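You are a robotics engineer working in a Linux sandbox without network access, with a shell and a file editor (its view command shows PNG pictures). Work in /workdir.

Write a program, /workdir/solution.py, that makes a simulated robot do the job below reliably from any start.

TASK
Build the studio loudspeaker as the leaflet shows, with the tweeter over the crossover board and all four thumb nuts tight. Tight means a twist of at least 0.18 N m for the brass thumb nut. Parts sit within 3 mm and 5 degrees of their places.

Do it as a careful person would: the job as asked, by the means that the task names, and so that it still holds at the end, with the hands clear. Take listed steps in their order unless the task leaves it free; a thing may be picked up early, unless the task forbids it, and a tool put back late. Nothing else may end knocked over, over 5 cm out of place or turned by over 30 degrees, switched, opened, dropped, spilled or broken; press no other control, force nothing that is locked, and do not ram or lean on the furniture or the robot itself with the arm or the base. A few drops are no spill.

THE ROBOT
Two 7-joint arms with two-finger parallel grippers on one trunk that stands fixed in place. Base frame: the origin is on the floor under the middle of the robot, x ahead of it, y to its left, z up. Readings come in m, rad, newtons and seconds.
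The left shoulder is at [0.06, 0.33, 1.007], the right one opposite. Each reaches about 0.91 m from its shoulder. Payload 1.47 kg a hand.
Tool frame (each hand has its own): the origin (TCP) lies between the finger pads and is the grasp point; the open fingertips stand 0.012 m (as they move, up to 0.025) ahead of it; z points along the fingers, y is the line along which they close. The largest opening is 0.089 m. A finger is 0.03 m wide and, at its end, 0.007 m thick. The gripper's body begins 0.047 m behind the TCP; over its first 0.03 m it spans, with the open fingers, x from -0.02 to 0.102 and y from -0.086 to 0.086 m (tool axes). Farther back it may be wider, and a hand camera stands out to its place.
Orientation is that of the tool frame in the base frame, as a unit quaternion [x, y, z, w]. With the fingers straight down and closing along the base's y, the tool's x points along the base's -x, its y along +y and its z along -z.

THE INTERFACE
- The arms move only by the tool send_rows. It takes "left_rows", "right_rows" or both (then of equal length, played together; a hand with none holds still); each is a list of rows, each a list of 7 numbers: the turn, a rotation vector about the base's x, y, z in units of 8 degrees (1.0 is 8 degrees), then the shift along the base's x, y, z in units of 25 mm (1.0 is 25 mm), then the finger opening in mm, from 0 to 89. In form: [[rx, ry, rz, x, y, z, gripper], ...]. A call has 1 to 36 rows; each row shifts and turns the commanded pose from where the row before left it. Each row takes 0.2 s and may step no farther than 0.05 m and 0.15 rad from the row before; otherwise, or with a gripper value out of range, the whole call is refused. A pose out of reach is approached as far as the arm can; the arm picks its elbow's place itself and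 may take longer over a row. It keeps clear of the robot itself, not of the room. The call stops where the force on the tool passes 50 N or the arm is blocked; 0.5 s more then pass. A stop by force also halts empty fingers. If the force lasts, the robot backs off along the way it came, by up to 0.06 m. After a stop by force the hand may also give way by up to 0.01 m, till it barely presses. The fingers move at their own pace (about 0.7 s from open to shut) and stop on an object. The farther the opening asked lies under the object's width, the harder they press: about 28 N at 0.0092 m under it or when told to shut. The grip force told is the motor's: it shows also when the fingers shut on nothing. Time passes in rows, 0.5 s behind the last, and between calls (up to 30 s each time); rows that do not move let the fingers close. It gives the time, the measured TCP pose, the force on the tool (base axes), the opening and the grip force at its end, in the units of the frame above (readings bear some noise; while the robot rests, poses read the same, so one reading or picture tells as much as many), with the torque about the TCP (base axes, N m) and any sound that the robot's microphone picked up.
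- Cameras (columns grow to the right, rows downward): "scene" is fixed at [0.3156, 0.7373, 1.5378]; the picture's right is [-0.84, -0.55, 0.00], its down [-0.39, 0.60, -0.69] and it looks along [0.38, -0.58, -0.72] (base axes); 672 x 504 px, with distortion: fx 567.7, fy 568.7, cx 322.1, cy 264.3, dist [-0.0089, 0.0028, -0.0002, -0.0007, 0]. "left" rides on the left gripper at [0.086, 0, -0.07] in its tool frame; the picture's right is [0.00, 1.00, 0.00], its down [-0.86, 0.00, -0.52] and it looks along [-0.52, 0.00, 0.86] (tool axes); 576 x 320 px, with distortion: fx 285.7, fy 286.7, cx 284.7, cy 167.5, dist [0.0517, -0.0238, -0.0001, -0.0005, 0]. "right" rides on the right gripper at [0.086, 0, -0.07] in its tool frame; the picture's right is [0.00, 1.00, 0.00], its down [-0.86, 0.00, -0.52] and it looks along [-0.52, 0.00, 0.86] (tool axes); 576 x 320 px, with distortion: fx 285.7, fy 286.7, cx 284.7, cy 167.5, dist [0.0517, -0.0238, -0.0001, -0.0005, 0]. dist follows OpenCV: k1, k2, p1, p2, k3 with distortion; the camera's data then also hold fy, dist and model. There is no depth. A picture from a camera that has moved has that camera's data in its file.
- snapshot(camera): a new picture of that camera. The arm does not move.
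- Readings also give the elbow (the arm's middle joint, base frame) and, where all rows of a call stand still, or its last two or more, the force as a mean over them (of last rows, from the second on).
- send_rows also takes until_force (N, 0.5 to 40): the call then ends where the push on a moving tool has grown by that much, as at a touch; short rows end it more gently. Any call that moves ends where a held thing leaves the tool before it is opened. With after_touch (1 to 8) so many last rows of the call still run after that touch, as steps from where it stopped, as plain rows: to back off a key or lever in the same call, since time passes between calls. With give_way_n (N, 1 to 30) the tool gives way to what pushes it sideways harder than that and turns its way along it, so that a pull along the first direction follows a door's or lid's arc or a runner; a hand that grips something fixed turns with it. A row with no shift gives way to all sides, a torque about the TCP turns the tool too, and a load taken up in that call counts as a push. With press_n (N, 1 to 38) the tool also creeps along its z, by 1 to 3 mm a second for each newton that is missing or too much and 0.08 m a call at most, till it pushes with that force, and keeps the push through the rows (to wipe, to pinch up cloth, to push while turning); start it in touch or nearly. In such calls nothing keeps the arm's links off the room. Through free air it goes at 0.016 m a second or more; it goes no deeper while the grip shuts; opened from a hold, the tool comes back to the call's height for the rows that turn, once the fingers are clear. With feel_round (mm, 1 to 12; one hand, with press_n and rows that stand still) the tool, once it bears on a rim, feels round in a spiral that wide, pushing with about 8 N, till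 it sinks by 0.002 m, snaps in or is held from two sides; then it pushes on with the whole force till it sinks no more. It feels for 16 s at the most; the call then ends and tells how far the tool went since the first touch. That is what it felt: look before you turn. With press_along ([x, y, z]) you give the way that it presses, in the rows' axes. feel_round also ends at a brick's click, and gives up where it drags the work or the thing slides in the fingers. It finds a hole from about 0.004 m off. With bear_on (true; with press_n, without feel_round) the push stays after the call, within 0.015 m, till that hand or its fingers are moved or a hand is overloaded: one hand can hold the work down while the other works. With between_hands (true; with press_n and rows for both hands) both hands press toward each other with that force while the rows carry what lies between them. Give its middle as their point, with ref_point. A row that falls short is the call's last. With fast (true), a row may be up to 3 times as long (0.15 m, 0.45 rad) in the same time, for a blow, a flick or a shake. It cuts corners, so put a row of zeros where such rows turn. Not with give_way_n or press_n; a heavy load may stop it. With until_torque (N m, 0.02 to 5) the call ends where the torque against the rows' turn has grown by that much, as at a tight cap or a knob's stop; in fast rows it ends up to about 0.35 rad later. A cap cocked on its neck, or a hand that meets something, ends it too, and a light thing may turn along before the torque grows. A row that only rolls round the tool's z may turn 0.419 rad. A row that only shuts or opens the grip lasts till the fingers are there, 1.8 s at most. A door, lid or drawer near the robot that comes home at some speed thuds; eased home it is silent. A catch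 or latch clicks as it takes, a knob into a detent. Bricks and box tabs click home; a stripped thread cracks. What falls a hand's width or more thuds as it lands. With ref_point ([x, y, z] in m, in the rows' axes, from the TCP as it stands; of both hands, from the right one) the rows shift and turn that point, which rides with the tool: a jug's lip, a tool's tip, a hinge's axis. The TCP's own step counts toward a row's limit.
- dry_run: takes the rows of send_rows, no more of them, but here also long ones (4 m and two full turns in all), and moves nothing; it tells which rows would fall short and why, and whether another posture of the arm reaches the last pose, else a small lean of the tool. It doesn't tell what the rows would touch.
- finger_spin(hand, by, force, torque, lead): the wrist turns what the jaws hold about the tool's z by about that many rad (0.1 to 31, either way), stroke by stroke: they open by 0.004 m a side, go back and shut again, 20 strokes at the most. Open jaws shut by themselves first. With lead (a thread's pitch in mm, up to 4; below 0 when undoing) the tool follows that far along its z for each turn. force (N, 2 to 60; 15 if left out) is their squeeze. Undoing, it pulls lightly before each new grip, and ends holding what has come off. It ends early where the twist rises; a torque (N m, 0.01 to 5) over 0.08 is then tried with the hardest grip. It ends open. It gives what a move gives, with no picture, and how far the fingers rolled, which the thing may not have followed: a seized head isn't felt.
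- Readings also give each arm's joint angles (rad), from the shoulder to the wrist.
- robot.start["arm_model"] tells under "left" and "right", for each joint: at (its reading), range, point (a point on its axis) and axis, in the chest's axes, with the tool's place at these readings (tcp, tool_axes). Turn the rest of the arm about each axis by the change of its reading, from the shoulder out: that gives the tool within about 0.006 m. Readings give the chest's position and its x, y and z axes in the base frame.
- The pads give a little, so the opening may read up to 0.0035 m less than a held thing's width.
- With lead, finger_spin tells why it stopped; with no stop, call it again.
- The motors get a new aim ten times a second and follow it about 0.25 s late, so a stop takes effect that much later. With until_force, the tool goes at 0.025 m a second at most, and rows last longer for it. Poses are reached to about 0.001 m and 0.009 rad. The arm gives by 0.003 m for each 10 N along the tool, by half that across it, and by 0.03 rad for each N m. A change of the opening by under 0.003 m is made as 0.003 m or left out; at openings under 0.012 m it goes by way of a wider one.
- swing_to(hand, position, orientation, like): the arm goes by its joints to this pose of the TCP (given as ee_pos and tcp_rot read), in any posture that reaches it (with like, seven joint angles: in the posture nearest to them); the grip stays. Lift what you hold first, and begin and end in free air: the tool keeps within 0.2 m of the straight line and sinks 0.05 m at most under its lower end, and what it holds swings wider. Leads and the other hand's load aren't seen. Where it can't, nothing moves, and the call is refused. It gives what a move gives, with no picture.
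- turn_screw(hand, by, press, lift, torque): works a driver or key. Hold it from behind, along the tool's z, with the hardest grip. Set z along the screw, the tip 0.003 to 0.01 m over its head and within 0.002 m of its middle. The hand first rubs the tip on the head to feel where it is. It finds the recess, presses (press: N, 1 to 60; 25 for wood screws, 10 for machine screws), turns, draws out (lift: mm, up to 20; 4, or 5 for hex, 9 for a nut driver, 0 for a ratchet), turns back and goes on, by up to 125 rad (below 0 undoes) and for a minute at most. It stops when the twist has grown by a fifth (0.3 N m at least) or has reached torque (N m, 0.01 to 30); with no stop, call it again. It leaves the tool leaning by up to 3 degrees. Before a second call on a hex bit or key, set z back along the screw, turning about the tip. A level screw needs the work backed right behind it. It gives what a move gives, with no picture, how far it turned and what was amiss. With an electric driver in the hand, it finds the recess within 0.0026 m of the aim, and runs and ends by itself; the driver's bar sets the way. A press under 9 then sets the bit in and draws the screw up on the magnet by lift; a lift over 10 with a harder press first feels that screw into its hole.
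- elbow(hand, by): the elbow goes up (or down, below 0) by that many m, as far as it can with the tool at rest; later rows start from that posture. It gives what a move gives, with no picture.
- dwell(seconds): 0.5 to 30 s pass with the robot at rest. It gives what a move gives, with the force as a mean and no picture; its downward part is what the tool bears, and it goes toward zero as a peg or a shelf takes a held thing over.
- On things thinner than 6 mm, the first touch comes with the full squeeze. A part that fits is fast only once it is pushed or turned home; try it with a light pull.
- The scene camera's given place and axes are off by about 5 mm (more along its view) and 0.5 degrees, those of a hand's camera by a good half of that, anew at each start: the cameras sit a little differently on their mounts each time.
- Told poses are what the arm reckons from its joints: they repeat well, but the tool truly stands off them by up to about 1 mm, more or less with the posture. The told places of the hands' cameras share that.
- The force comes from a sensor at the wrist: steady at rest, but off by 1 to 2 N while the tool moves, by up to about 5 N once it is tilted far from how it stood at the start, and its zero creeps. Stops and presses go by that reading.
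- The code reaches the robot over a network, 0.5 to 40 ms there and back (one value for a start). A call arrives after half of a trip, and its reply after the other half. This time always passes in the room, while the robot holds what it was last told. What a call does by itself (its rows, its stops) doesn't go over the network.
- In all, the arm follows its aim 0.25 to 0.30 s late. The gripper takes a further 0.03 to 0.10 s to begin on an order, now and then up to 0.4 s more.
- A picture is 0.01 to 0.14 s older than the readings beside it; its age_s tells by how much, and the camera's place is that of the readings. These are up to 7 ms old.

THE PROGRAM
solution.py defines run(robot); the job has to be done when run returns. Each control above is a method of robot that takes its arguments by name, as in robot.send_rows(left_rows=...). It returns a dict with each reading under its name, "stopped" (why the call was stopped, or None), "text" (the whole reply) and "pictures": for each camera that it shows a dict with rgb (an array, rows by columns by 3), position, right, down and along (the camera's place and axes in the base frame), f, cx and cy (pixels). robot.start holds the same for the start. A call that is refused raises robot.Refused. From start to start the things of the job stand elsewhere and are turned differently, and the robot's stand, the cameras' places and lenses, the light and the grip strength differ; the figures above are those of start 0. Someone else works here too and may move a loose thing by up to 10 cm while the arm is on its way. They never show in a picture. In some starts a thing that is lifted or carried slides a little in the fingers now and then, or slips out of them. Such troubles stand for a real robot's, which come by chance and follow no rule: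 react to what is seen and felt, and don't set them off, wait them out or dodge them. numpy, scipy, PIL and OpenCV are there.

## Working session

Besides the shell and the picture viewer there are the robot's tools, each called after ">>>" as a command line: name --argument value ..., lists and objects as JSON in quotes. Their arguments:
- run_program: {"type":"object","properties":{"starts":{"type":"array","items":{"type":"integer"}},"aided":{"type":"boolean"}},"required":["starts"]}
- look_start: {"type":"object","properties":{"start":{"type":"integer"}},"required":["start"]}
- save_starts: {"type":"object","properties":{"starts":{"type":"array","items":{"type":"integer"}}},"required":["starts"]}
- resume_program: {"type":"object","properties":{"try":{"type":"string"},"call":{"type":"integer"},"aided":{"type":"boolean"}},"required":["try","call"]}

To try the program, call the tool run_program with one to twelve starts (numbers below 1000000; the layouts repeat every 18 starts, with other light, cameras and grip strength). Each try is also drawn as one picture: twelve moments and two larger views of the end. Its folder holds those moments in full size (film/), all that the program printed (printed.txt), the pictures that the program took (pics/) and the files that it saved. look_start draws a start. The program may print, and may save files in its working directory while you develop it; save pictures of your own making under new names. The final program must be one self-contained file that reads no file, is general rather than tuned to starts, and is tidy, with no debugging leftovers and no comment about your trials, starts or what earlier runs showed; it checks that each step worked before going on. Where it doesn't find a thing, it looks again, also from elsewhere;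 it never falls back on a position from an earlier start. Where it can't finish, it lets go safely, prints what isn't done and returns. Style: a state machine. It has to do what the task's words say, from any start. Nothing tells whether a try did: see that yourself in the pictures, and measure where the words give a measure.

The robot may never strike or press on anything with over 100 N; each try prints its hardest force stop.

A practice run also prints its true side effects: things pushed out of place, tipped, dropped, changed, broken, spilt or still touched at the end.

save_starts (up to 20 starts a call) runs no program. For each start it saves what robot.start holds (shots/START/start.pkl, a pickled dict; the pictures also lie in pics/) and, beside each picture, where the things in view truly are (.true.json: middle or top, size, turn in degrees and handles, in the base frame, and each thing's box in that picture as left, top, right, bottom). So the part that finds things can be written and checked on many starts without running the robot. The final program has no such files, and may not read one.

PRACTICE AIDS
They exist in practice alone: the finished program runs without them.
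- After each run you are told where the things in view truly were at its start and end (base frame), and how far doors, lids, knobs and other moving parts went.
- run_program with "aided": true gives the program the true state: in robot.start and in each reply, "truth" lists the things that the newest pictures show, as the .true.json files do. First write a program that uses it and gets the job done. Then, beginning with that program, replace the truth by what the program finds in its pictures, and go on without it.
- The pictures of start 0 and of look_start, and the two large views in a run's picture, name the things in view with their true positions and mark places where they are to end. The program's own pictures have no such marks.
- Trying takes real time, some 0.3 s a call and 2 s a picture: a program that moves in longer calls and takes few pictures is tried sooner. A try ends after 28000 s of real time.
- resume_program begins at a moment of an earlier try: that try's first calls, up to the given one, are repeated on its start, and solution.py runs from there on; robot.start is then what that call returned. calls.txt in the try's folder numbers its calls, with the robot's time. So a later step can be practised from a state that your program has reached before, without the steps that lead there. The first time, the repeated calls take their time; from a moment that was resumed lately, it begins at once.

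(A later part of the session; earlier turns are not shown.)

View /workdir/my/m0.png

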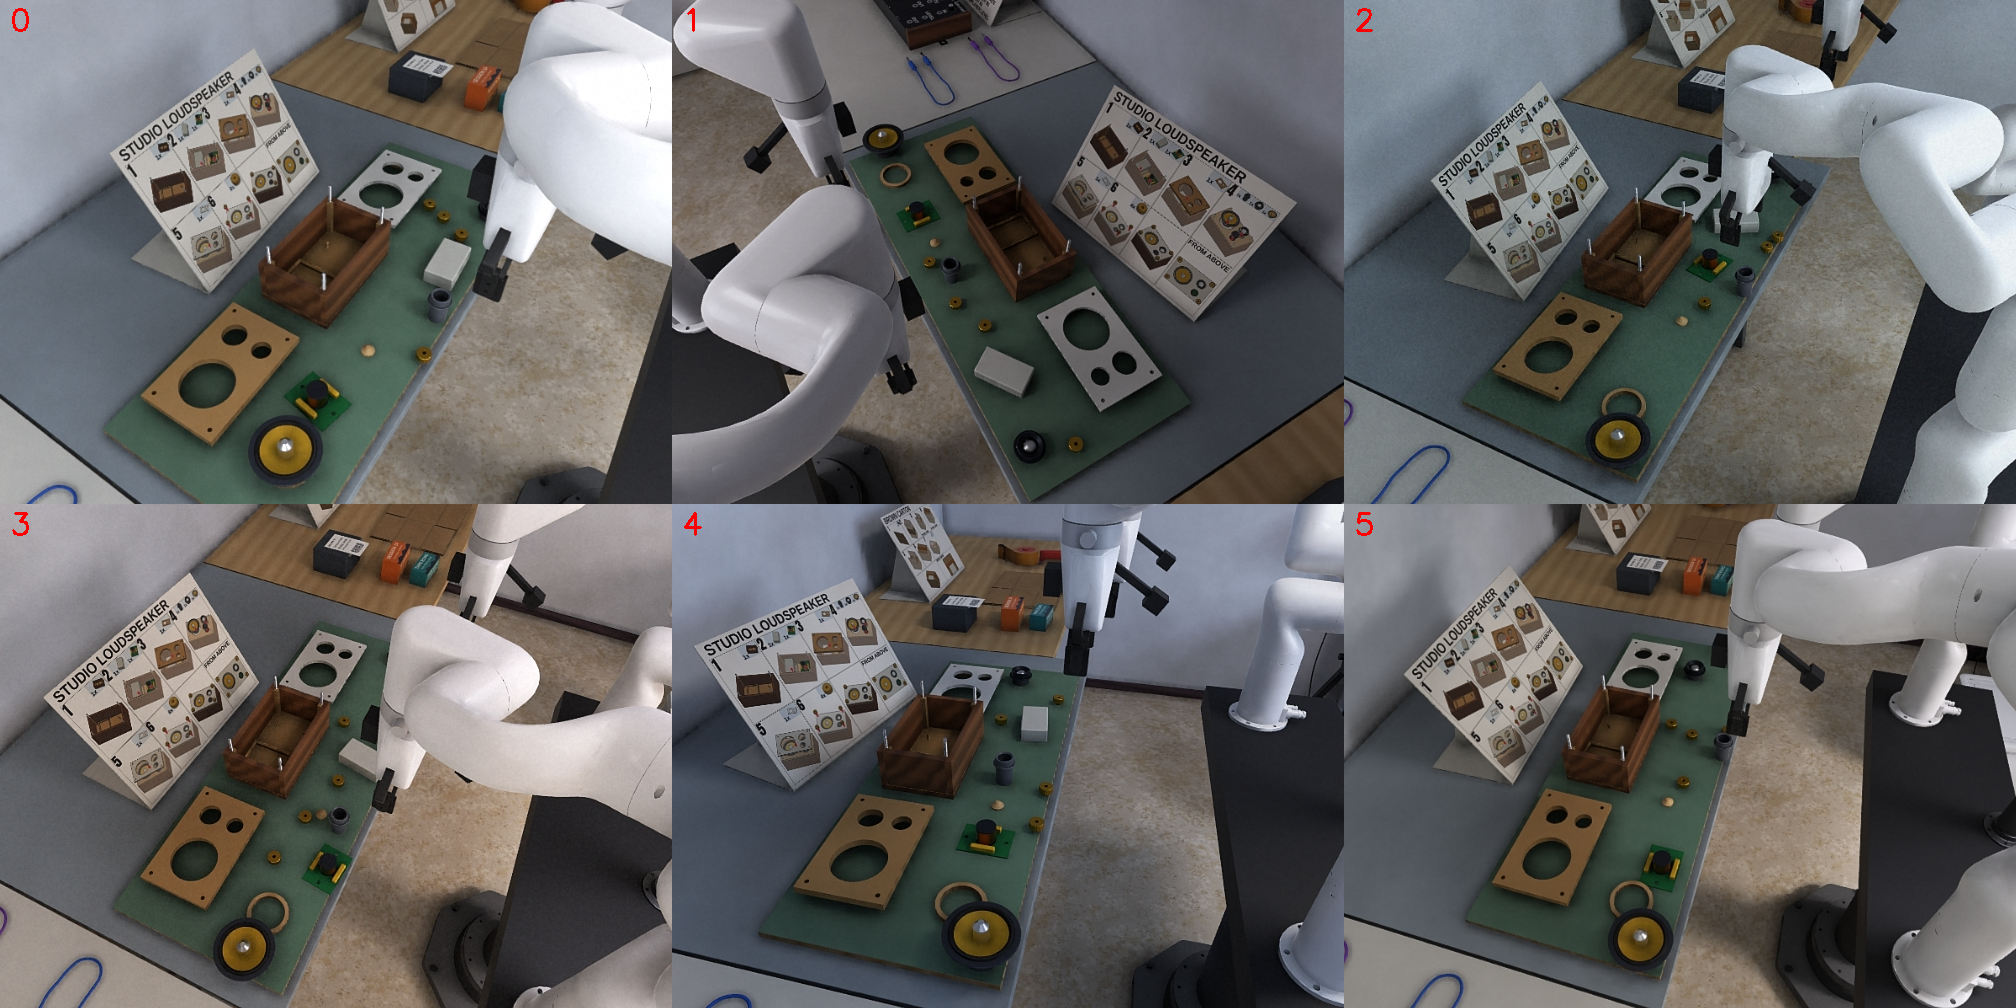

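View /workdir/my/m1.png

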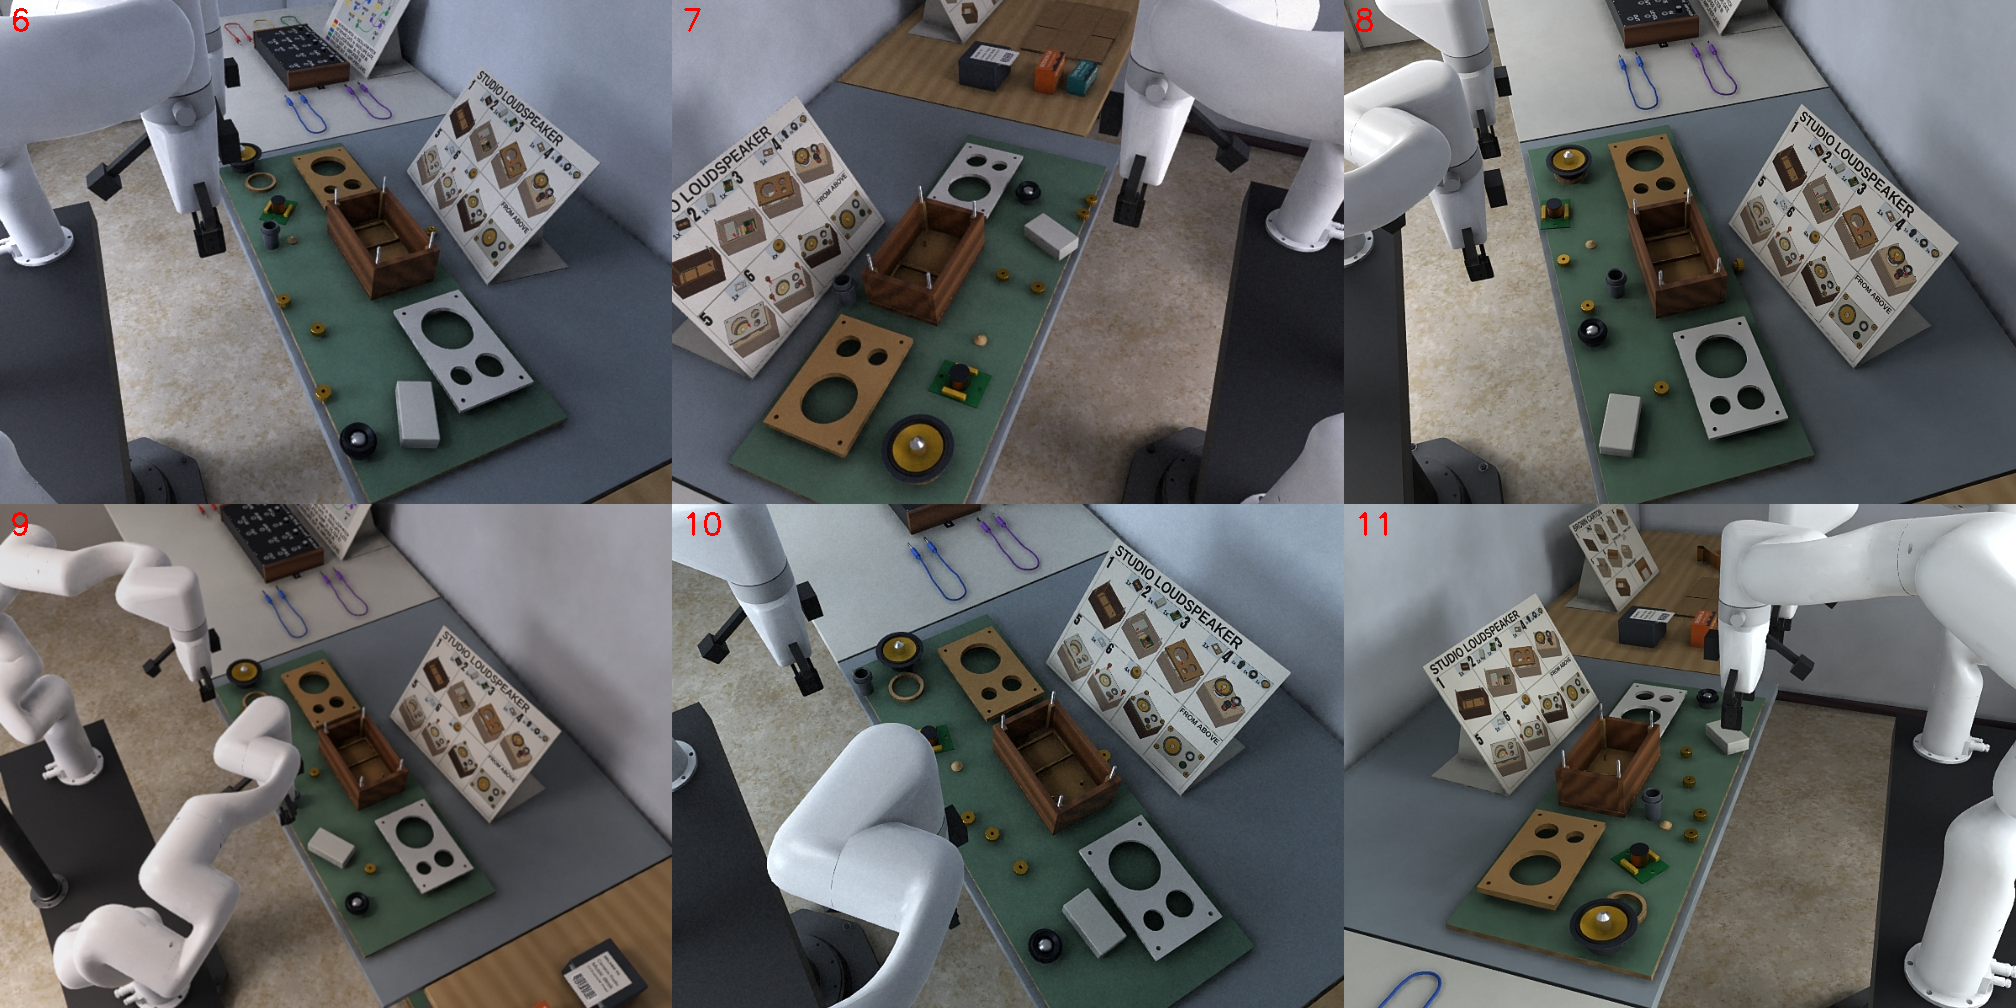

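View /workdir/my/m2.png

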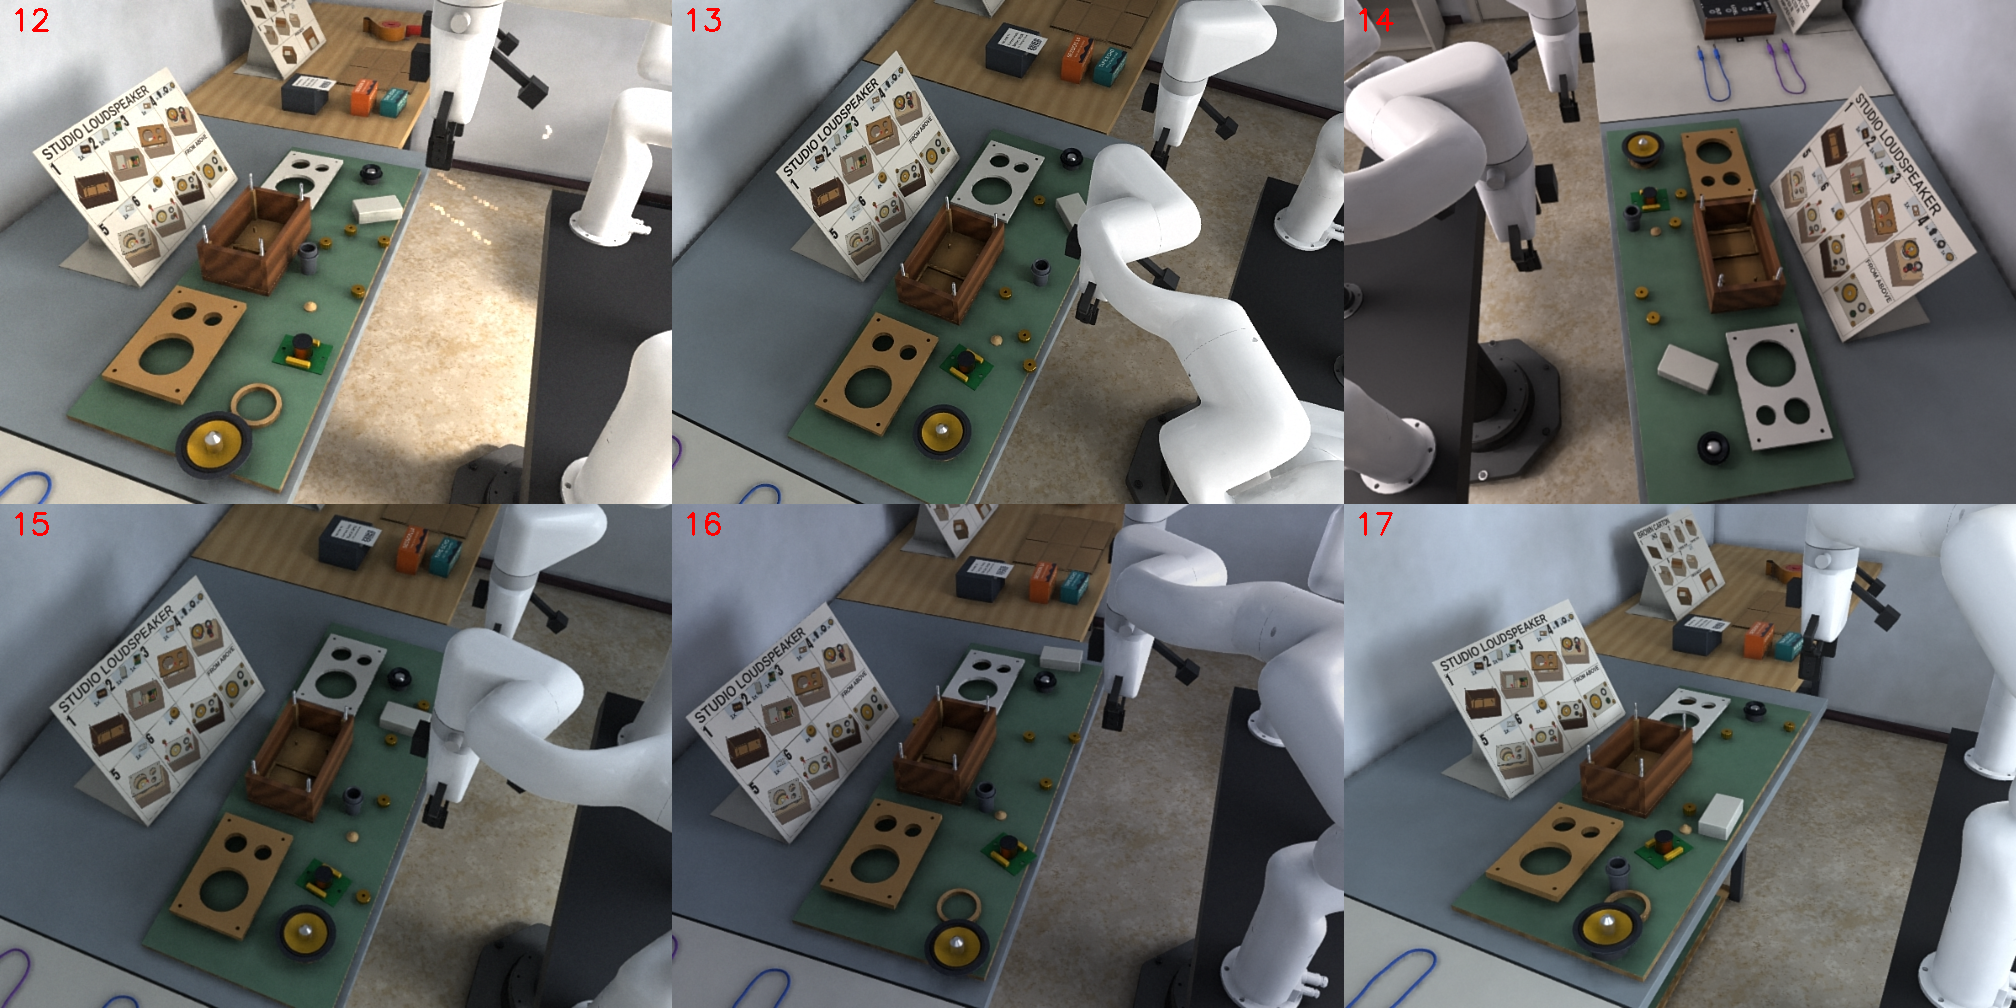

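```bash
cd /workdir; mkdir -p dev; cat > dev/base.py <<'EOF'
import numpy as np, cv2, pickle, json
from scipy.spatial.transform import Rotation as Rot
np.set_printoptions(precision=4, suppress=True, linewidth=160)
DOWN = np.diag([-1.0, 1.0, -1.0])
def rz(a): return Rot.from_rotvec([0,0,a]).as_matrix()
def rv(v): return Rot.from_rotvec(v).as_matrix()
def tool(yaw=0, lean=0, toward=None):
    """yaw about z (deg), then lean (deg) so that fingers point toward azimuth `toward`."""
    if toward is None: toward = yaw
    a=np.radians(toward)
    return rv(np.radians(lean)*np.array([np.sin(a),-np.cos(a),0]))@rz(np.radians(yaw))@DOWN
CAM=np.array([0.086,0,-0.07])
class Bot:
    def __init__(s, robot):
        s.r=robot; s.last=robot.start; s.g={h:robot.start[h+'_opening']*1000 for h in ('left','right')}
        s.n=0
    def take(s,rep):
        s.last={**s.last,**rep}; return rep
    def pos(s,h): return np.array(s.last[h+'_ee_pos'])
    def rot(s,h): return Rot.from_quat(s.last[h+'_tcp_rot']).as_matrix()
    def rows(s,h,p,R,g,step=0.04,turn=0.13):
        d=np.asarray(p)-s.pos(h); w=Rot.from_matrix(R@s.rot(h).T).as_rotvec()
        n=max(1,int(np.ceil(max(np.linalg.norm(d)/step,np.linalg.norm(w)/turn))))
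        return [list(np.degrees(w)/8/n)+list(d/0.025/n)+[g]]*n
    def go(s,h,p,R=None,g=None,step=0.04,turn=0.13,**kw):
        R=s.rot(h) if R is None else R
        if g is not None: s.g[h]=g
        rows=s.rows(h,p,R,float(np.clip(s.g[h],0,89)),step,turn)
        for i in range(0,len(rows),36):
            rep=s.take(s.r.send_rows(**{h+'_rows':[[float(x) for x in r] for r in rows[i:i+36]]},**kw))
            if rep['stopped']: break
        print(h,'go',np.array(p),'->',s.pos(h),'rot err',round(np.degrees(Rot.from_matrix(R@s.rot(h).T).magnitude()),2),'F',rep.get(h+'_ft_force'),'open',rep.get(h+'_opening'),rep['stopped'], list(rep.get('pictures',{})))
        return rep
    def snap(s,cam,name=None):
        rep=s.take(s.r.snapshot(camera=cam)); pic=rep['pictures'][cam]
        s.n+=1
        pickle.dump({'pic':pic,'rep':{k:v for k,v in rep.items() if k!='pictures'}},open(f'snap_{name or s.n}.pkl','wb'))
        return pic
def ray(pic,uv):
    K=np.array([[pic['f'],0,pic['cx']],[0,pic['fy'],pic['cy']],[0,0,1]])
    n=cv2.undistortPoints(np.asarray(uv,float).reshape(-1,1,2),K,np.asarray(pic['dist'],float)).reshape(-1,2)
    return n[:,:1]*np.array(pic['right'])+n[:,1:]*np.array(pic['down'])+np.array(pic['along'])
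def onplane(pic,uv,z):
    d=ray(pic,uv); o=np.array(pic['position'])
    return o+d*((z-o[2])/d[:,2:])
def project(pic,P):
    P=np.asarray(P,float); q=P-np.array(pic['position'])
    z=q@np.array(pic['along']); x=q@np.array(pic['right'])/z; y=q@np.array(pic['down'])/z
    k1,k2,p1,p2,k3=pic['dist']; r2=x*x+y*y; k=1+r2*(k1+r2*(k2+r2*k3))
    return np.stack([pic['f']*(x*k+2*p1*x*y+p2*(r2+2*x*x))+pic['cx'],pic['fy']*(y*k+p1*(r2+2*y*y)+2*p2*x*y)+pic['cy']],-1)
def tri(pics,uvs):
    A=np.zeros((3,3));b=np.zeros(3)
    for pic,uv in zip(pics,uvs):
        d=ray(pic,uv)[0]; d/=np.linalg.norm(d); M=np.eye(3)-np.outer(d,d); A+=M; b+=M@np.array(pic['position'])
    return np.linalg.solve(A,b)
EOF
python3 -c "
import sys; sys.path.insert(0,'dev')
from base import *
S=[pickle.load(open(f'shots/{i}/start.pkl','rb')) for i in range(18)]
p0=S[0]['pictures']['scene'];p1=S[1]['pictures']['scene']
print(onplane(p0,[(208,293),(319,174)],0.742))
print(tri([p0,p1],[(110,153),(1115-672,86)]),tri([p0,p1],[(255,48),(1297-672,203)]))
for s in S: print(s['left_ee_pos'],s['right_ee_pos'],s['left_joint angles'],s['right_joint angles'],s['chest position'],s['pictures']['left']['f'],s['pictures']['left']['rgb'].shape)
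"
cat > dev/explore1.py <<'EOF'
def run(robot):
    b=Bot(robot)
    h='left'
    R=tool(0,30)
    rep=b.go(h,[0.70,0.20,1.05],R)
    print(rep['text']); print(rep.keys())
    for i,(y,x,z) in enumerate([(0.12,0.74,1.02),(0.24,0.82,1.02),(0.14,0.82,1.02),(0.03,0.80,1.02),(0.24,0.79,0.93),(0.14,0.79,0.93),(0.04,0.79,0.93)]):
        b.go(h,[x,y,z],R); b.snap(h,f'leaf{i}')
    R=tool(0,0)
    for i,p in enumerate([(0.68,0.12,0.97),(0.70,0.40,0.90),(0.55,0.46,0.87),(0.58,0.35,0.85),(0.50,0.12,0.85)]):
        b.go(h,[p[0],p[1],max(p[2],0.95)],R); b.go(h,p,R); b.snap(h,f'part{i}')
    b.go(h,[0.45,0.4,1.05],R)
    h='right'
    for i,p in enumerate([(0.52,-0.198,0.83),(0.55,-0.105,0.81),(0.535,-0.03,0.85),(0.68,-0.16,0.90)]):
        b.go(h,[p[0],p[1],max(p[2],0.95)],R); b.go(h,p,R); b.snap(h,f'rpart{i}')
EOF
cat dev/base.py dev/explore1.py > solution.py
```

```text
[[ 0.8725  0.2722  0.742 ]
 [ 0.8991 -0.1431  0.742 ]]
[1.0415 0.2655 0.976 ] [ 1.0914 -0.1743  0.9892]
[0.3967, 0.2383, 1.0669] [0.4442, -0.1282, 1.0562] [1.438, -0.756, -0.805, 2.147, -0.518, 1.573, -2.353] [0.88, -0.164, -0.363, 1.95, -0.059, 1.346, -2.608] [-0.0, 0.0, 1.0069] 285.7 (320, 576, 3)
[0.4097, 0.2159, 1.0646] [0.3725, -0.1205, 1.0759] [1.461, -0.66, -0.836, 2.11, -0.471, 1.513, -2.367] [0.944, -0.363, -0.29, 2.073, -0.103, 1.419, -2.452] [-0.0, -0.0, 1.007] 285.7 (320, 576, 3)
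[0.4545, 0.0901, 1.0468] [0.4573, -0.4049, 1.0986] [0.494, -0.063, 0.051, 1.883, 0.002, 1.319, -2.595] [-1.068, -0.351, 0.721, 1.916, 0.229, 1.496, 2.745] [0.0001, -0.0002, 1.0071] 285.7 (320, 576, 3)
[0.4253, 0.1829, 1.0431] [0.4196, -0.1947, 1.0548] [0.684, -0.302, -0.262, 2.119, -0.079, 1.314, -2.688] [1.422, -0.532, -0.831, 2.096, -0.389, 1.433, -2.421] [0.0002, 0.0, 1.0071] 285.7 (320, 576, 3)
[0.447, 0.1204, 1.0581] [0.4238, -0.1865, 1.029] [0.925, -0.148, -0.396, 1.929, -0.059, 1.347, -2.602] [1.419, -0.492, -0.857, 2.149, -0.375, 1.347, -2.429] [0.0, 0.0002, 1.0073] 285.7 (320, 576, 3)
[0.4453, 0.1256, 1.0359] [0.4254, -0.1823, 1.0379] [0.913, -0.159, -0.394, 2.0, -0.065, 1.288, -2.602] [1.424, -0.476, -0.852, 2.117, -0.361, 1.367, -2.433] [0.0, -0.0001, 1.007] 285.7 (320, 576, 3)
[0.4366, 0.1532, 1.0307] [0.3597, -0.1556, 1.0887] [0.696, -0.22, -0.234, 2.084, -0.051, 1.271, -2.662] [1.018, -0.483, -0.37, 2.115, -0.169, 1.482, -2.44] [-0.0001, 0.0, 1.007] 285.7 (320, 576, 3)
[0.3671, 0.1365, 1.1161] [0.366, -0.1393, 1.1148] [1.047, -0.408, -0.372, 1.981, -0.145, 1.545, -2.433] [1.021, -0.415, -0.353, 1.993, -0.141, 1.541, -2.442] [0.0, 0.0001, 1.0071] 285.7 (320, 576, 3)
[0.4134, 0.2079, 1.0613] [0.3762, -0.1088, 1.1198] [1.471, -0.625, -0.848, 2.101, -0.456, 1.494, -2.375] [0.986, -0.312, -0.304, 1.906, -0.093, 1.536, -2.442] [0.0001, 0.0, 1.007] 285.7 (320, 576, 3)
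[0.3769, 0.1067, 1.1245] [0.4106, -0.2132, 1.0593] [0.887, -0.297, -0.222, 1.885, -0.065, 1.546, -2.466] [1.377, -0.595, -0.798, 2.124, -0.415, 1.47, -2.421] [-0.0, 0.0, 1.0069] 285.7 (320, 576, 3)
[0.3712, 0.1249, 1.075] [0.383, -0.2597, 1.0598] [1.065, -0.394, -0.389, 2.087, -0.148, 1.424, -2.417] [1.274, -0.766, -0.728, 2.218, -0.48, 1.548, -2.426] [-0.0001, -0.0001, 1.0069] 285.7 (320, 576, 3)
[0.4354, 0.1576, 1.0465] [0.4274, -0.1778, 1.033] [0.698, -0.232, -0.239, 2.049, -0.056, 1.318, -2.665] [1.429, -0.457, -0.86, 2.119, -0.351, 1.347, -2.436] [0.0, -0.0, 1.0071] 285.7 (320, 576, 3)
[0.3712, 0.1252, 1.115] [0.4194, -0.1956, 1.0667] [1.054, -0.375, -0.368, 1.96, -0.133, 1.534, -2.428] [1.417, -0.531, -0.819, 2.065, -0.38, 1.466, -2.426] [0.0001, -0.0, 1.007] 285.7 (320, 576, 3)
[0.3826, 0.2607, 1.0732] [0.3786, -0.1014, 1.0623] [1.426, -0.857, -0.773, 2.168, -0.559, 1.651, -2.335] [0.833, -0.3, -0.178, 2.07, -0.054, 1.368, -2.468] [-0.0, 0.0, 1.007] 285.7 (320, 576, 3)
[0.4239, 0.1867, 1.0478] [0.3596, -0.1552, 1.0911] [0.681, -0.312, -0.262, 2.115, -0.082, 1.328, -2.693] [1.009, -0.478, -0.363, 2.103, -0.166, 1.492, -2.443] [-0.0001, 0.0001, 1.007] 285.7 (320, 576, 3)
[0.4105, 0.2137, 1.0954] [0.4198, -0.1947, 1.0254] [0.644, -0.379, -0.257, 2.033, -0.096, 1.477, -2.728] [1.407, -0.527, -0.852, 2.176, -0.398, 1.349, -2.423] [0.0001, 0.0001, 1.0072] 285.7 (320, 576, 3)
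[0.3698, 0.1301, 1.0769] [0.4083, -0.2178, 1.0588] [1.066, -0.41, -0.394, 2.091, -0.155, 1.433, -2.417] [1.367, -0.613, -0.791, 2.135, -0.422, 1.473, -2.421] [-0.0001, -0.0001, 1.0071] 285.7 (320, 576, 3)
[0.3707, 0.1261, 1.1075] [0.4483, -0.259, 1.0268] [1.058, -0.384, -0.375, 1.988, -0.138, 1.513, -2.426] [1.639, -0.824, -1.052, 2.105, -0.691, 1.539, -2.346] [-0.0, 0.0002, 1.0069] 285.7 (320, 576, 3)
```

>>> run_program --starts '[0]'

```text
start 0: the program ran to its end; ended at 41 s after 43 calls; force stops 0; side effects: none; picture: runs/002_start0/film.png
truly, at the start (base frame, m): crossover board middle [0.584, 0.353, 0.769], turned 79.0 degrees; damping block middle [0.535, -0.014, 0.767], turned 3.0 degrees; baffle board middle [0.735, 0.395, 0.774], turned -90.0 degrees; woofer middle [0.565, 0.46, 0.784], turned -90.0 degrees; tweeter middle [0.522, -0.198, 0.769], turned 51.0 degrees; bass port tube middle [0.501, 0.1, 0.78], turned -31.0 degrees; loudspeaker face plate middle [0.735, -0.155, 0.772], turned -90.0 degrees; brass thumb nut middle [0.639, -0.154, 0.761], turned 0.0 degrees; brass thumb nut middle [0.598, -0.135, 0.761], turned -88.0 degrees; brass thumb nut middle [0.481, 0.194, 0.761], turned 178.0 degrees; brass thumb nut middle [0.546, -0.105, 0.761], turned 139.0 degrees; loudspeaker kit board middle [0.655, 0.12, 0.754], turned -90.0 degrees; loudspeaker cabinet middle [0.717, 0.12, 0.814], turned -90.0 degrees
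truly, at the end (base frame, m): crossover board middle [0.584, 0.353, 0.769], turned 79.0 degrees; damping block middle [0.535, -0.014, 0.767], turned 3.0 degrees; baffle board middle [0.735, 0.395, 0.774], turned -90.0 degrees; woofer middle [0.565, 0.46, 0.784], turned -90.0 degrees; bass port tube middle [0.501, 0.1, 0.78], turned -31.0 degrees; loudspeaker face plate middle [0.735, -0.155, 0.772], turned -90.0 degrees; brass thumb nut middle [0.639, -0.154, 0.761], turned 0.0 degrees; brass thumb nut middle [0.598, -0.135, 0.761], turned -88.0 degrees; brass thumb nut middle [0.481, 0.194, 0.761], turned 178.0 degrees; brass thumb nut middle [0.546, -0.105, 0.761], turned 139.0 degrees; loudspeaker cabinet middle [0.717, 0.12, 0.814], turned -90.0 degrees; loudspeaker kit board middle [0.655, 0.12, 0.754], turned -90.0 degrees; loudspeaker leaflet middle [0.991, 0.069, 0.873], turned -85.0 degrees
.0204] rot err 0.13 F [0.8, -0.4, -0.6] open 0.0888 None []
left go [0.8  0.03 1.02] -> [0.8098 0.0902 1.0198] rot err 0.12 F [1.1, -0.4, -0.7] open 0.0888 None []
left go [0.79 0.24 0.93] -> [0.7906 0.2393 0.93  ] rot err 0.12 F [1.1, -0.3, -0.4] open 0.0888 None []
left go [0.79 0.14 0.93] -> [0.7893 0.1385 0.9302] rot err 0.16 F [1.6, -1.3, 0.0] open 0.0888 None []
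left go [0.79 0.04 0.93] -> [0.7903 0.0441 0.9291] rot err 0.37 F [1.0, -0.5, -0.5] open 0.0888 None []
left go [0.68 0.12 0.97] -> [0.6794 0.1188 0.9702] rot err 0.16 F [0.1, -0.1, 0.3] open 0.0888 None []
left go [0.68 0.12 0.97] -> [0.6802 0.1205 0.9692] rot err 0.16 F [0.2, -0.2, 0.3] open 0.0888 None []
left go [0.7  0.4  0.95] -> [0.7002 0.3995 0.9505] rot err 0.16 F [0.2, 0.2, -0.1] open 0.0888 None []
left go [0.7 0.4 0.9] -> [0.6998 0.3997 0.9009] rot err 0.11 F [-0.1, -0.4, 1.0] open 0.0888 None []
left go [0.55 0.46 0.95] -> [0.5491 0.4605 0.9496] rot err 0.36 F [0.1, -0.1, 0.2] open 0.0888 None []
left go [0.55 0.46 0.87] -> [0.5508 0.4601 0.8692] rot err 0.36 F [0.2, 0.0, 0.1] open 0.0888 None []
left go [0.58 0.35 0.95] -> [0.5806 0.3506 0.9501] rot err 0.36 F [0.3, 0.0, 0.0] open 0.0888 None []
left go [0.58 0.35 0.85] -> [0.5796 0.3491 0.8499] rot err 0.28 F [-0.1, -0.2, 0.5] open 0.0888 None []
left go [0.5  0.12 0.95] -> [0.5001 0.1209 0.9505] rot err 0.28 F [0.4, 0.5, 0.0] open 0.0888 None []
left go [0.5  0.12 0.85] -> [0.4995 0.1192 0.8497] rot err 0.16 F [0.0, -0.2, 0.3] open 0.0888 None []
left go [0.45 0.4  1.05] -> [0.45   0.4004 1.0502] rot err 0.41 F [0.4, 0.0, 0.0] open 0.0888 None []
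right go [ 0.52  -0.198  0.95 ] -> [ 0.5206 -0.1982  0.9494] rot err 0.23 F [-0.1, 0.2, 0.3] open 0.0888 None []
right go [ 0.52  -0.198  0.83 ] -> [ 0.5194 -0.198   0.8307] rot err 0.43 F [0.2, 0.1, 0.1] open 0.0888 None []
right go [ 0.55  -0.105  0.95 ] -> [ 0.5503 -0.1052  0.9494] rot err 0.41 F [0.2, -0.3, 0.0] open 0.0888 None []
right go [ 0.55  -0.105  0.81 ] -> [ 0.5499 -0.1056  0.8104] rot err 0.26 F [0.1, 0.0, 0.3] open 0.0888 None []
right go [ 0.535 -0.03   0.95 ] -> [ 0.5351 -0.0294  0.9501] rot err 0.36 F [0.3, -0.2, -0.2] open 0.0888 None []
right go [ 0.535 -0.03   0.85 ] -> [ 0.5354 -0.0297  0.8494] rot err 0.28 F [0.2, 0.3, -0.1] open 0.0888 None []
right go [ 0.68 -0.16  0.95] -> [ 0.6798 -0.1601  0.951 ] rot err 0.32 F [0.3, 0.0, -0.3] open 0.0888 None []
right go [ 0.68 -0.16  0.9 ] -> [ 0.6795 -0.1596  0.8993] rot err 0.26 F [0.1, -0.2, 0.0] open 0.0888 None []
```

```bash
cd /workdir; ls runs/002_start0 runs/002_start0/pics | head -70; head -c 2500 runs/002_start0/printed.txt; head -5 runs/002_start0/calls.txt
cat > dev/mont.py <<'EOF'
import sys,pickle,cv2,numpy as np
def load(f):
    if f.endswith('.pkl'): return pickle.load(open(f,'rb'))['pic']['rgb'][:,:,::-1]
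    return cv2.imread(f)
def mont(ims,cols,scale=1,flip=False):
    ims=[cv2.resize(np.ascontiguousarray(i[::-1,::-1] if flip else i),None,fx=scale,fy=scale,interpolation=cv2.INTER_CUBIC if scale>=1 else cv2.INTER_AREA) for i in ims]
    H=max(i.shape[0] for i in ims);W=max(i.shape[1] for i in ims)
    ims=[np.pad(i,((0,H-i.shape[0]),(0,W-i.shape[1]),(0,0))) for i in ims]
    while len(ims)%cols: ims.append(np.zeros_like(ims[0]))
    return np.vstack([np.hstack(ims[i:i+cols]) for i in range(0,len(ims),cols)])
if __name__=='__main__':
    out,cols,scale,flip=sys.argv[1:5]
    cv2.imwrite(out,mont([load(f) for f in sys.argv[5:]],int(cols),float(scale),flip=='1'))
EOF
python3 dev/mont.py my/a.png 2 1.5 1 runs/002_start0/snap_leaf{1,3,4,6}.pkl
```

```text
runs/002_start0:
calls.txt
film
film.png
pics
printed.txt
snap_leaf0.pkl
snap_leaf1.pkl
snap_leaf2.pkl
snap_leaf3.pkl
snap_leaf4.pkl
snap_leaf5.pkl
snap_leaf6.pkl
snap_part0.pkl
snap_part1.pkl
snap_part2.pkl
snap_part3.pkl
snap_part4.pkl
snap_rpart0.pkl
snap_rpart1.pkl
snap_rpart2.pkl
snap_rpart3.pkl
solution.py

runs/002_start0/pics:
000_left.json
000_left.png
000_right.json
000_right.png
000_scene.json
000_scene.png
003_left.json
003_left.png
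005_left.json
005_left.png
008_left.json
008_left.png
010_left.json
010_left.png
012_left.json
012_left.png
015_left.json
015_left.png
017_left.json
017_left.png
020_left.json
020_left.png
024_left.json
024_left.png
027_left.json
027_left.png
031_left.json
031_left.png
034_left.json
034_left.png
039_right.json
039_right.png
043_right.json
043_right.png
046_right.json
046_right.png
050_right.json
050_right.png
left go [0.7  0.2  1.05] -> [0.7005 0.2001 1.0493] rot err 0.19 F [1.4, -0.1, -0.9] open 0.0888 None []
t: 2.4
left_ee_pos: [0.7005, 0.2001, 1.0493]
left_tcp_rot: [-0.001, 0.966, -0.001, 0.258]
left_ft_force: [1.4, -0.1, -0.9]
left_wrist_torque: [0.02, 0.1, 0.02]
left_opening: 0.0888
left_grip_force: 0.1
left_joint angles: [2.384, -0.539, -1.897, 1.653, -0.873, 0.915, -2.412]
left_elbow: [0.2139, 0.4071, 1.2501]
right_ee_pos: [0.4442, -0.1283, 1.0562]
right_tcp_rot: [0.0, 1.0, 0.0, 0.0]
right_ft_force: [0.1, -0.1, 0.1]
right_wrist_torque: [0.01, 0.01, 0.0]
right_opening: 0.0888
right_grip_force: 0.1
right_joint angles: [0.88, -0.164, -0.363, 1.951, -0.059, 1.346, -2.608]
right_elbow: [0.0752, -0.3421, 1.3039]
left joints allow a turn about the tool's z of: [0.698, -5.76]
chest position: [-0.0, 0.0, 1.0069]
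chest axes: [[1.0, -0.0001, 0.0], [0.0001, 1.0, 0.0], [0.0, 0.0, 1.0]]
dict_keys(['stopped', 'text', 't', 'left_ee_pos', 'left_tcp_rot', 'left_ft_force', 'left_wrist_torque', 'left_opening', 'left_grip_force', 'left_joint angles', 'left_elbow', 'right_ee_pos', 'right_tcp_rot', 'right_ft_force', 'right_wrist_torque', 'right_opening', 'right_grip_force', 'right_joint angles', 'right_elbow', "left joints allow a turn about the tool's z of", 'chest position', 'chest axes', 'pictures'])
left go [0.74 0.12 1.02] -> [0.7395 0.1204 1.0208] rot err 0.12 F [1.4, 0.0, 0.2] open 0.0888 None []
left go [0.82 0.24 1.02] -> [0.8198 0.2394 1.02  ] rot err 0.16 F [1.0, -0.4, -0.3] open 0.0888 None []
left go [0.82 0.14 1.02] -> [0.8209 0.1416 1.0204] rot err 0.13 F [0.8, -0.4, -0.6] open 0.0888 None []
left go [0.8  0.03 1.02] -> [0.8098 0.0902 1.0198] rot err 0.12 F [1.1, -0.4, -0.7] open 0.0888 None []
left go [0.79 0.24 0.93] -> [0.7906 0.2393 0.93  ] rot err 0.12 F [1.1, -0.3, -0.4] open 0.0888 None []
left go [0.79 0.14 0.93] -> [0.7893 0.1385 0.9302] rot err 0.16 F [1.6, -1.3, 0.0] open 0.0888 None []
left go [0.79 0.04 0.93] -> [0.7903 0.0441 0.9291] rot err 0.37 F [1.0, -0.5, -0.5] open 0.0888 None []
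left go [0.68 0.12 0.97] -> [0.6794 0.1188 0.9702] rot err 0.16 F [0.1, -0.1, 0.3] open 0.0888 None []
left go [0.68 0.12 0.97] -> [0.6802 0.1205 0.9692] rot err 0.16 F [0.2, -0.2, 0.3] open 0.0888 None []
left go [0.7  0.4  0.95] -> [0.7002 0.3995 0.9505] rot err 0.16 F [0.2, 0.2, -0.1] open 0.0888 None []
left go [0.7 0.4 0.9] -> [0.6998 0.3997 0.9009] rot err 0.11 F [-0.1, -0.4, 1.0] open 0.0888 None []
left go [0.55 0.46 0.95] -> [0.5491 0.4605 0.9496] rot err 01 2.4 s send_rows
2 3.5 s send_rows
3 3.5 s snapshot
4 4.8 s send_rows
5 4.8 s snapshot
```

View /workdir/my/a.png

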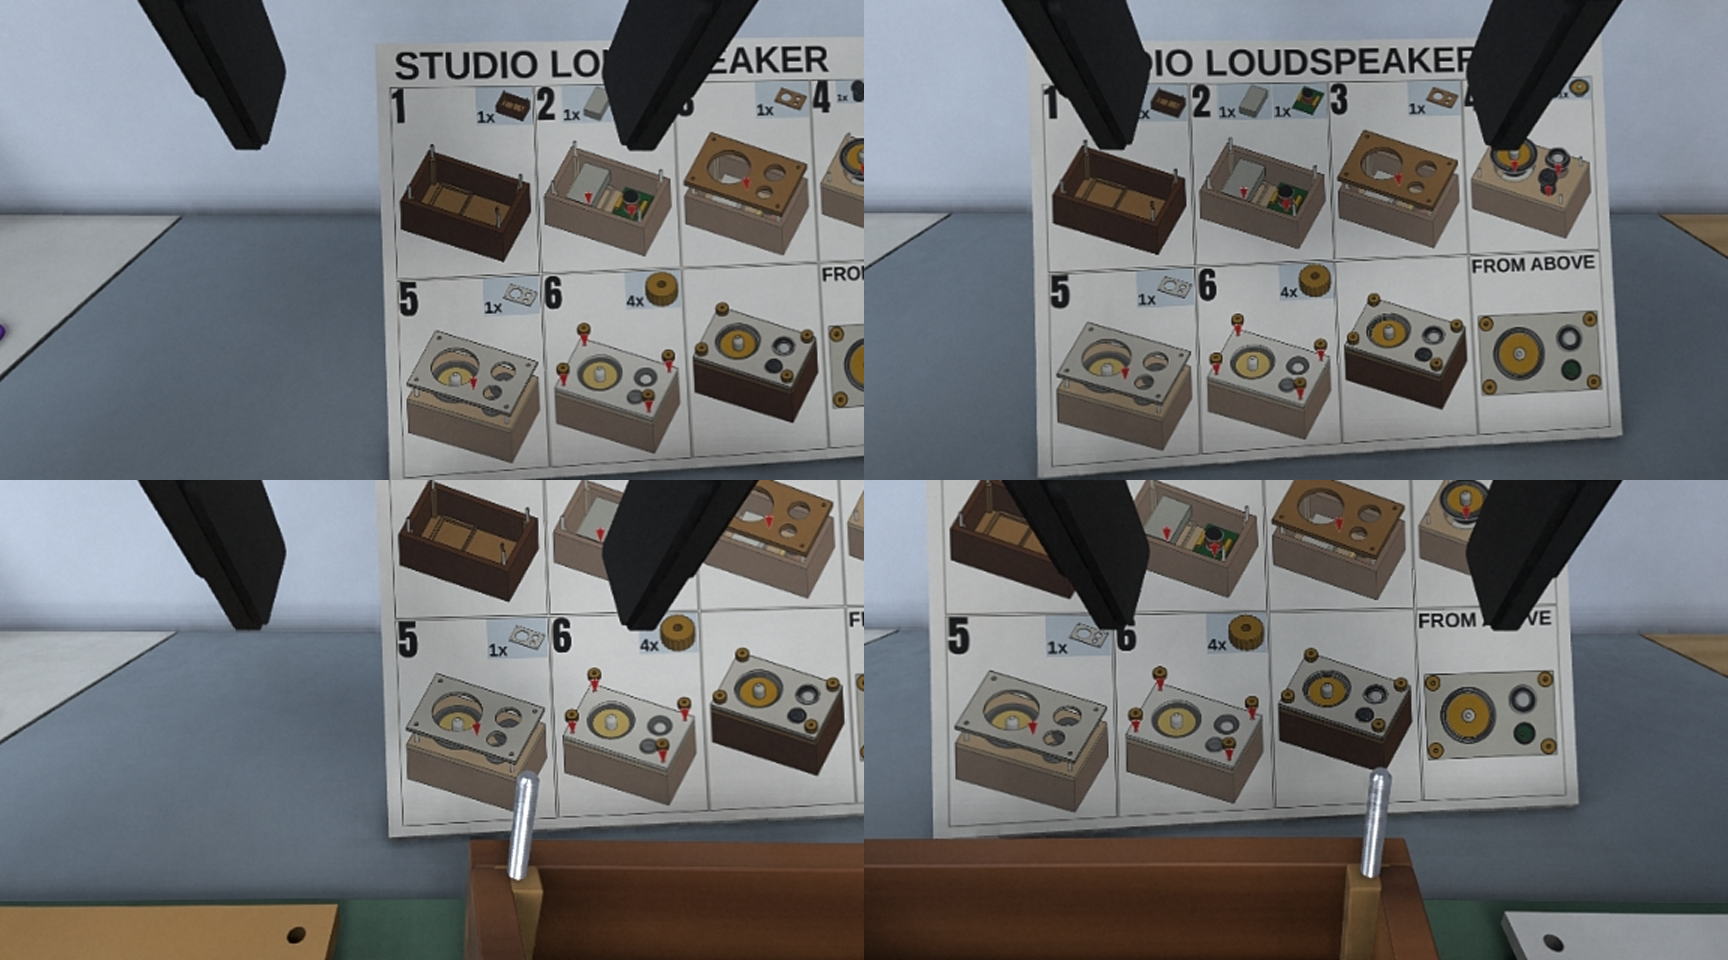

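```bash
cd /workdir; python3 dev/mont.py my/a.png 2 1.5 1 runs/002_start0/snap_part{0,2,3,4}.pkl runs/002_start0/snap_rpart{0,1}.pkl
```

```text
(no output)
```

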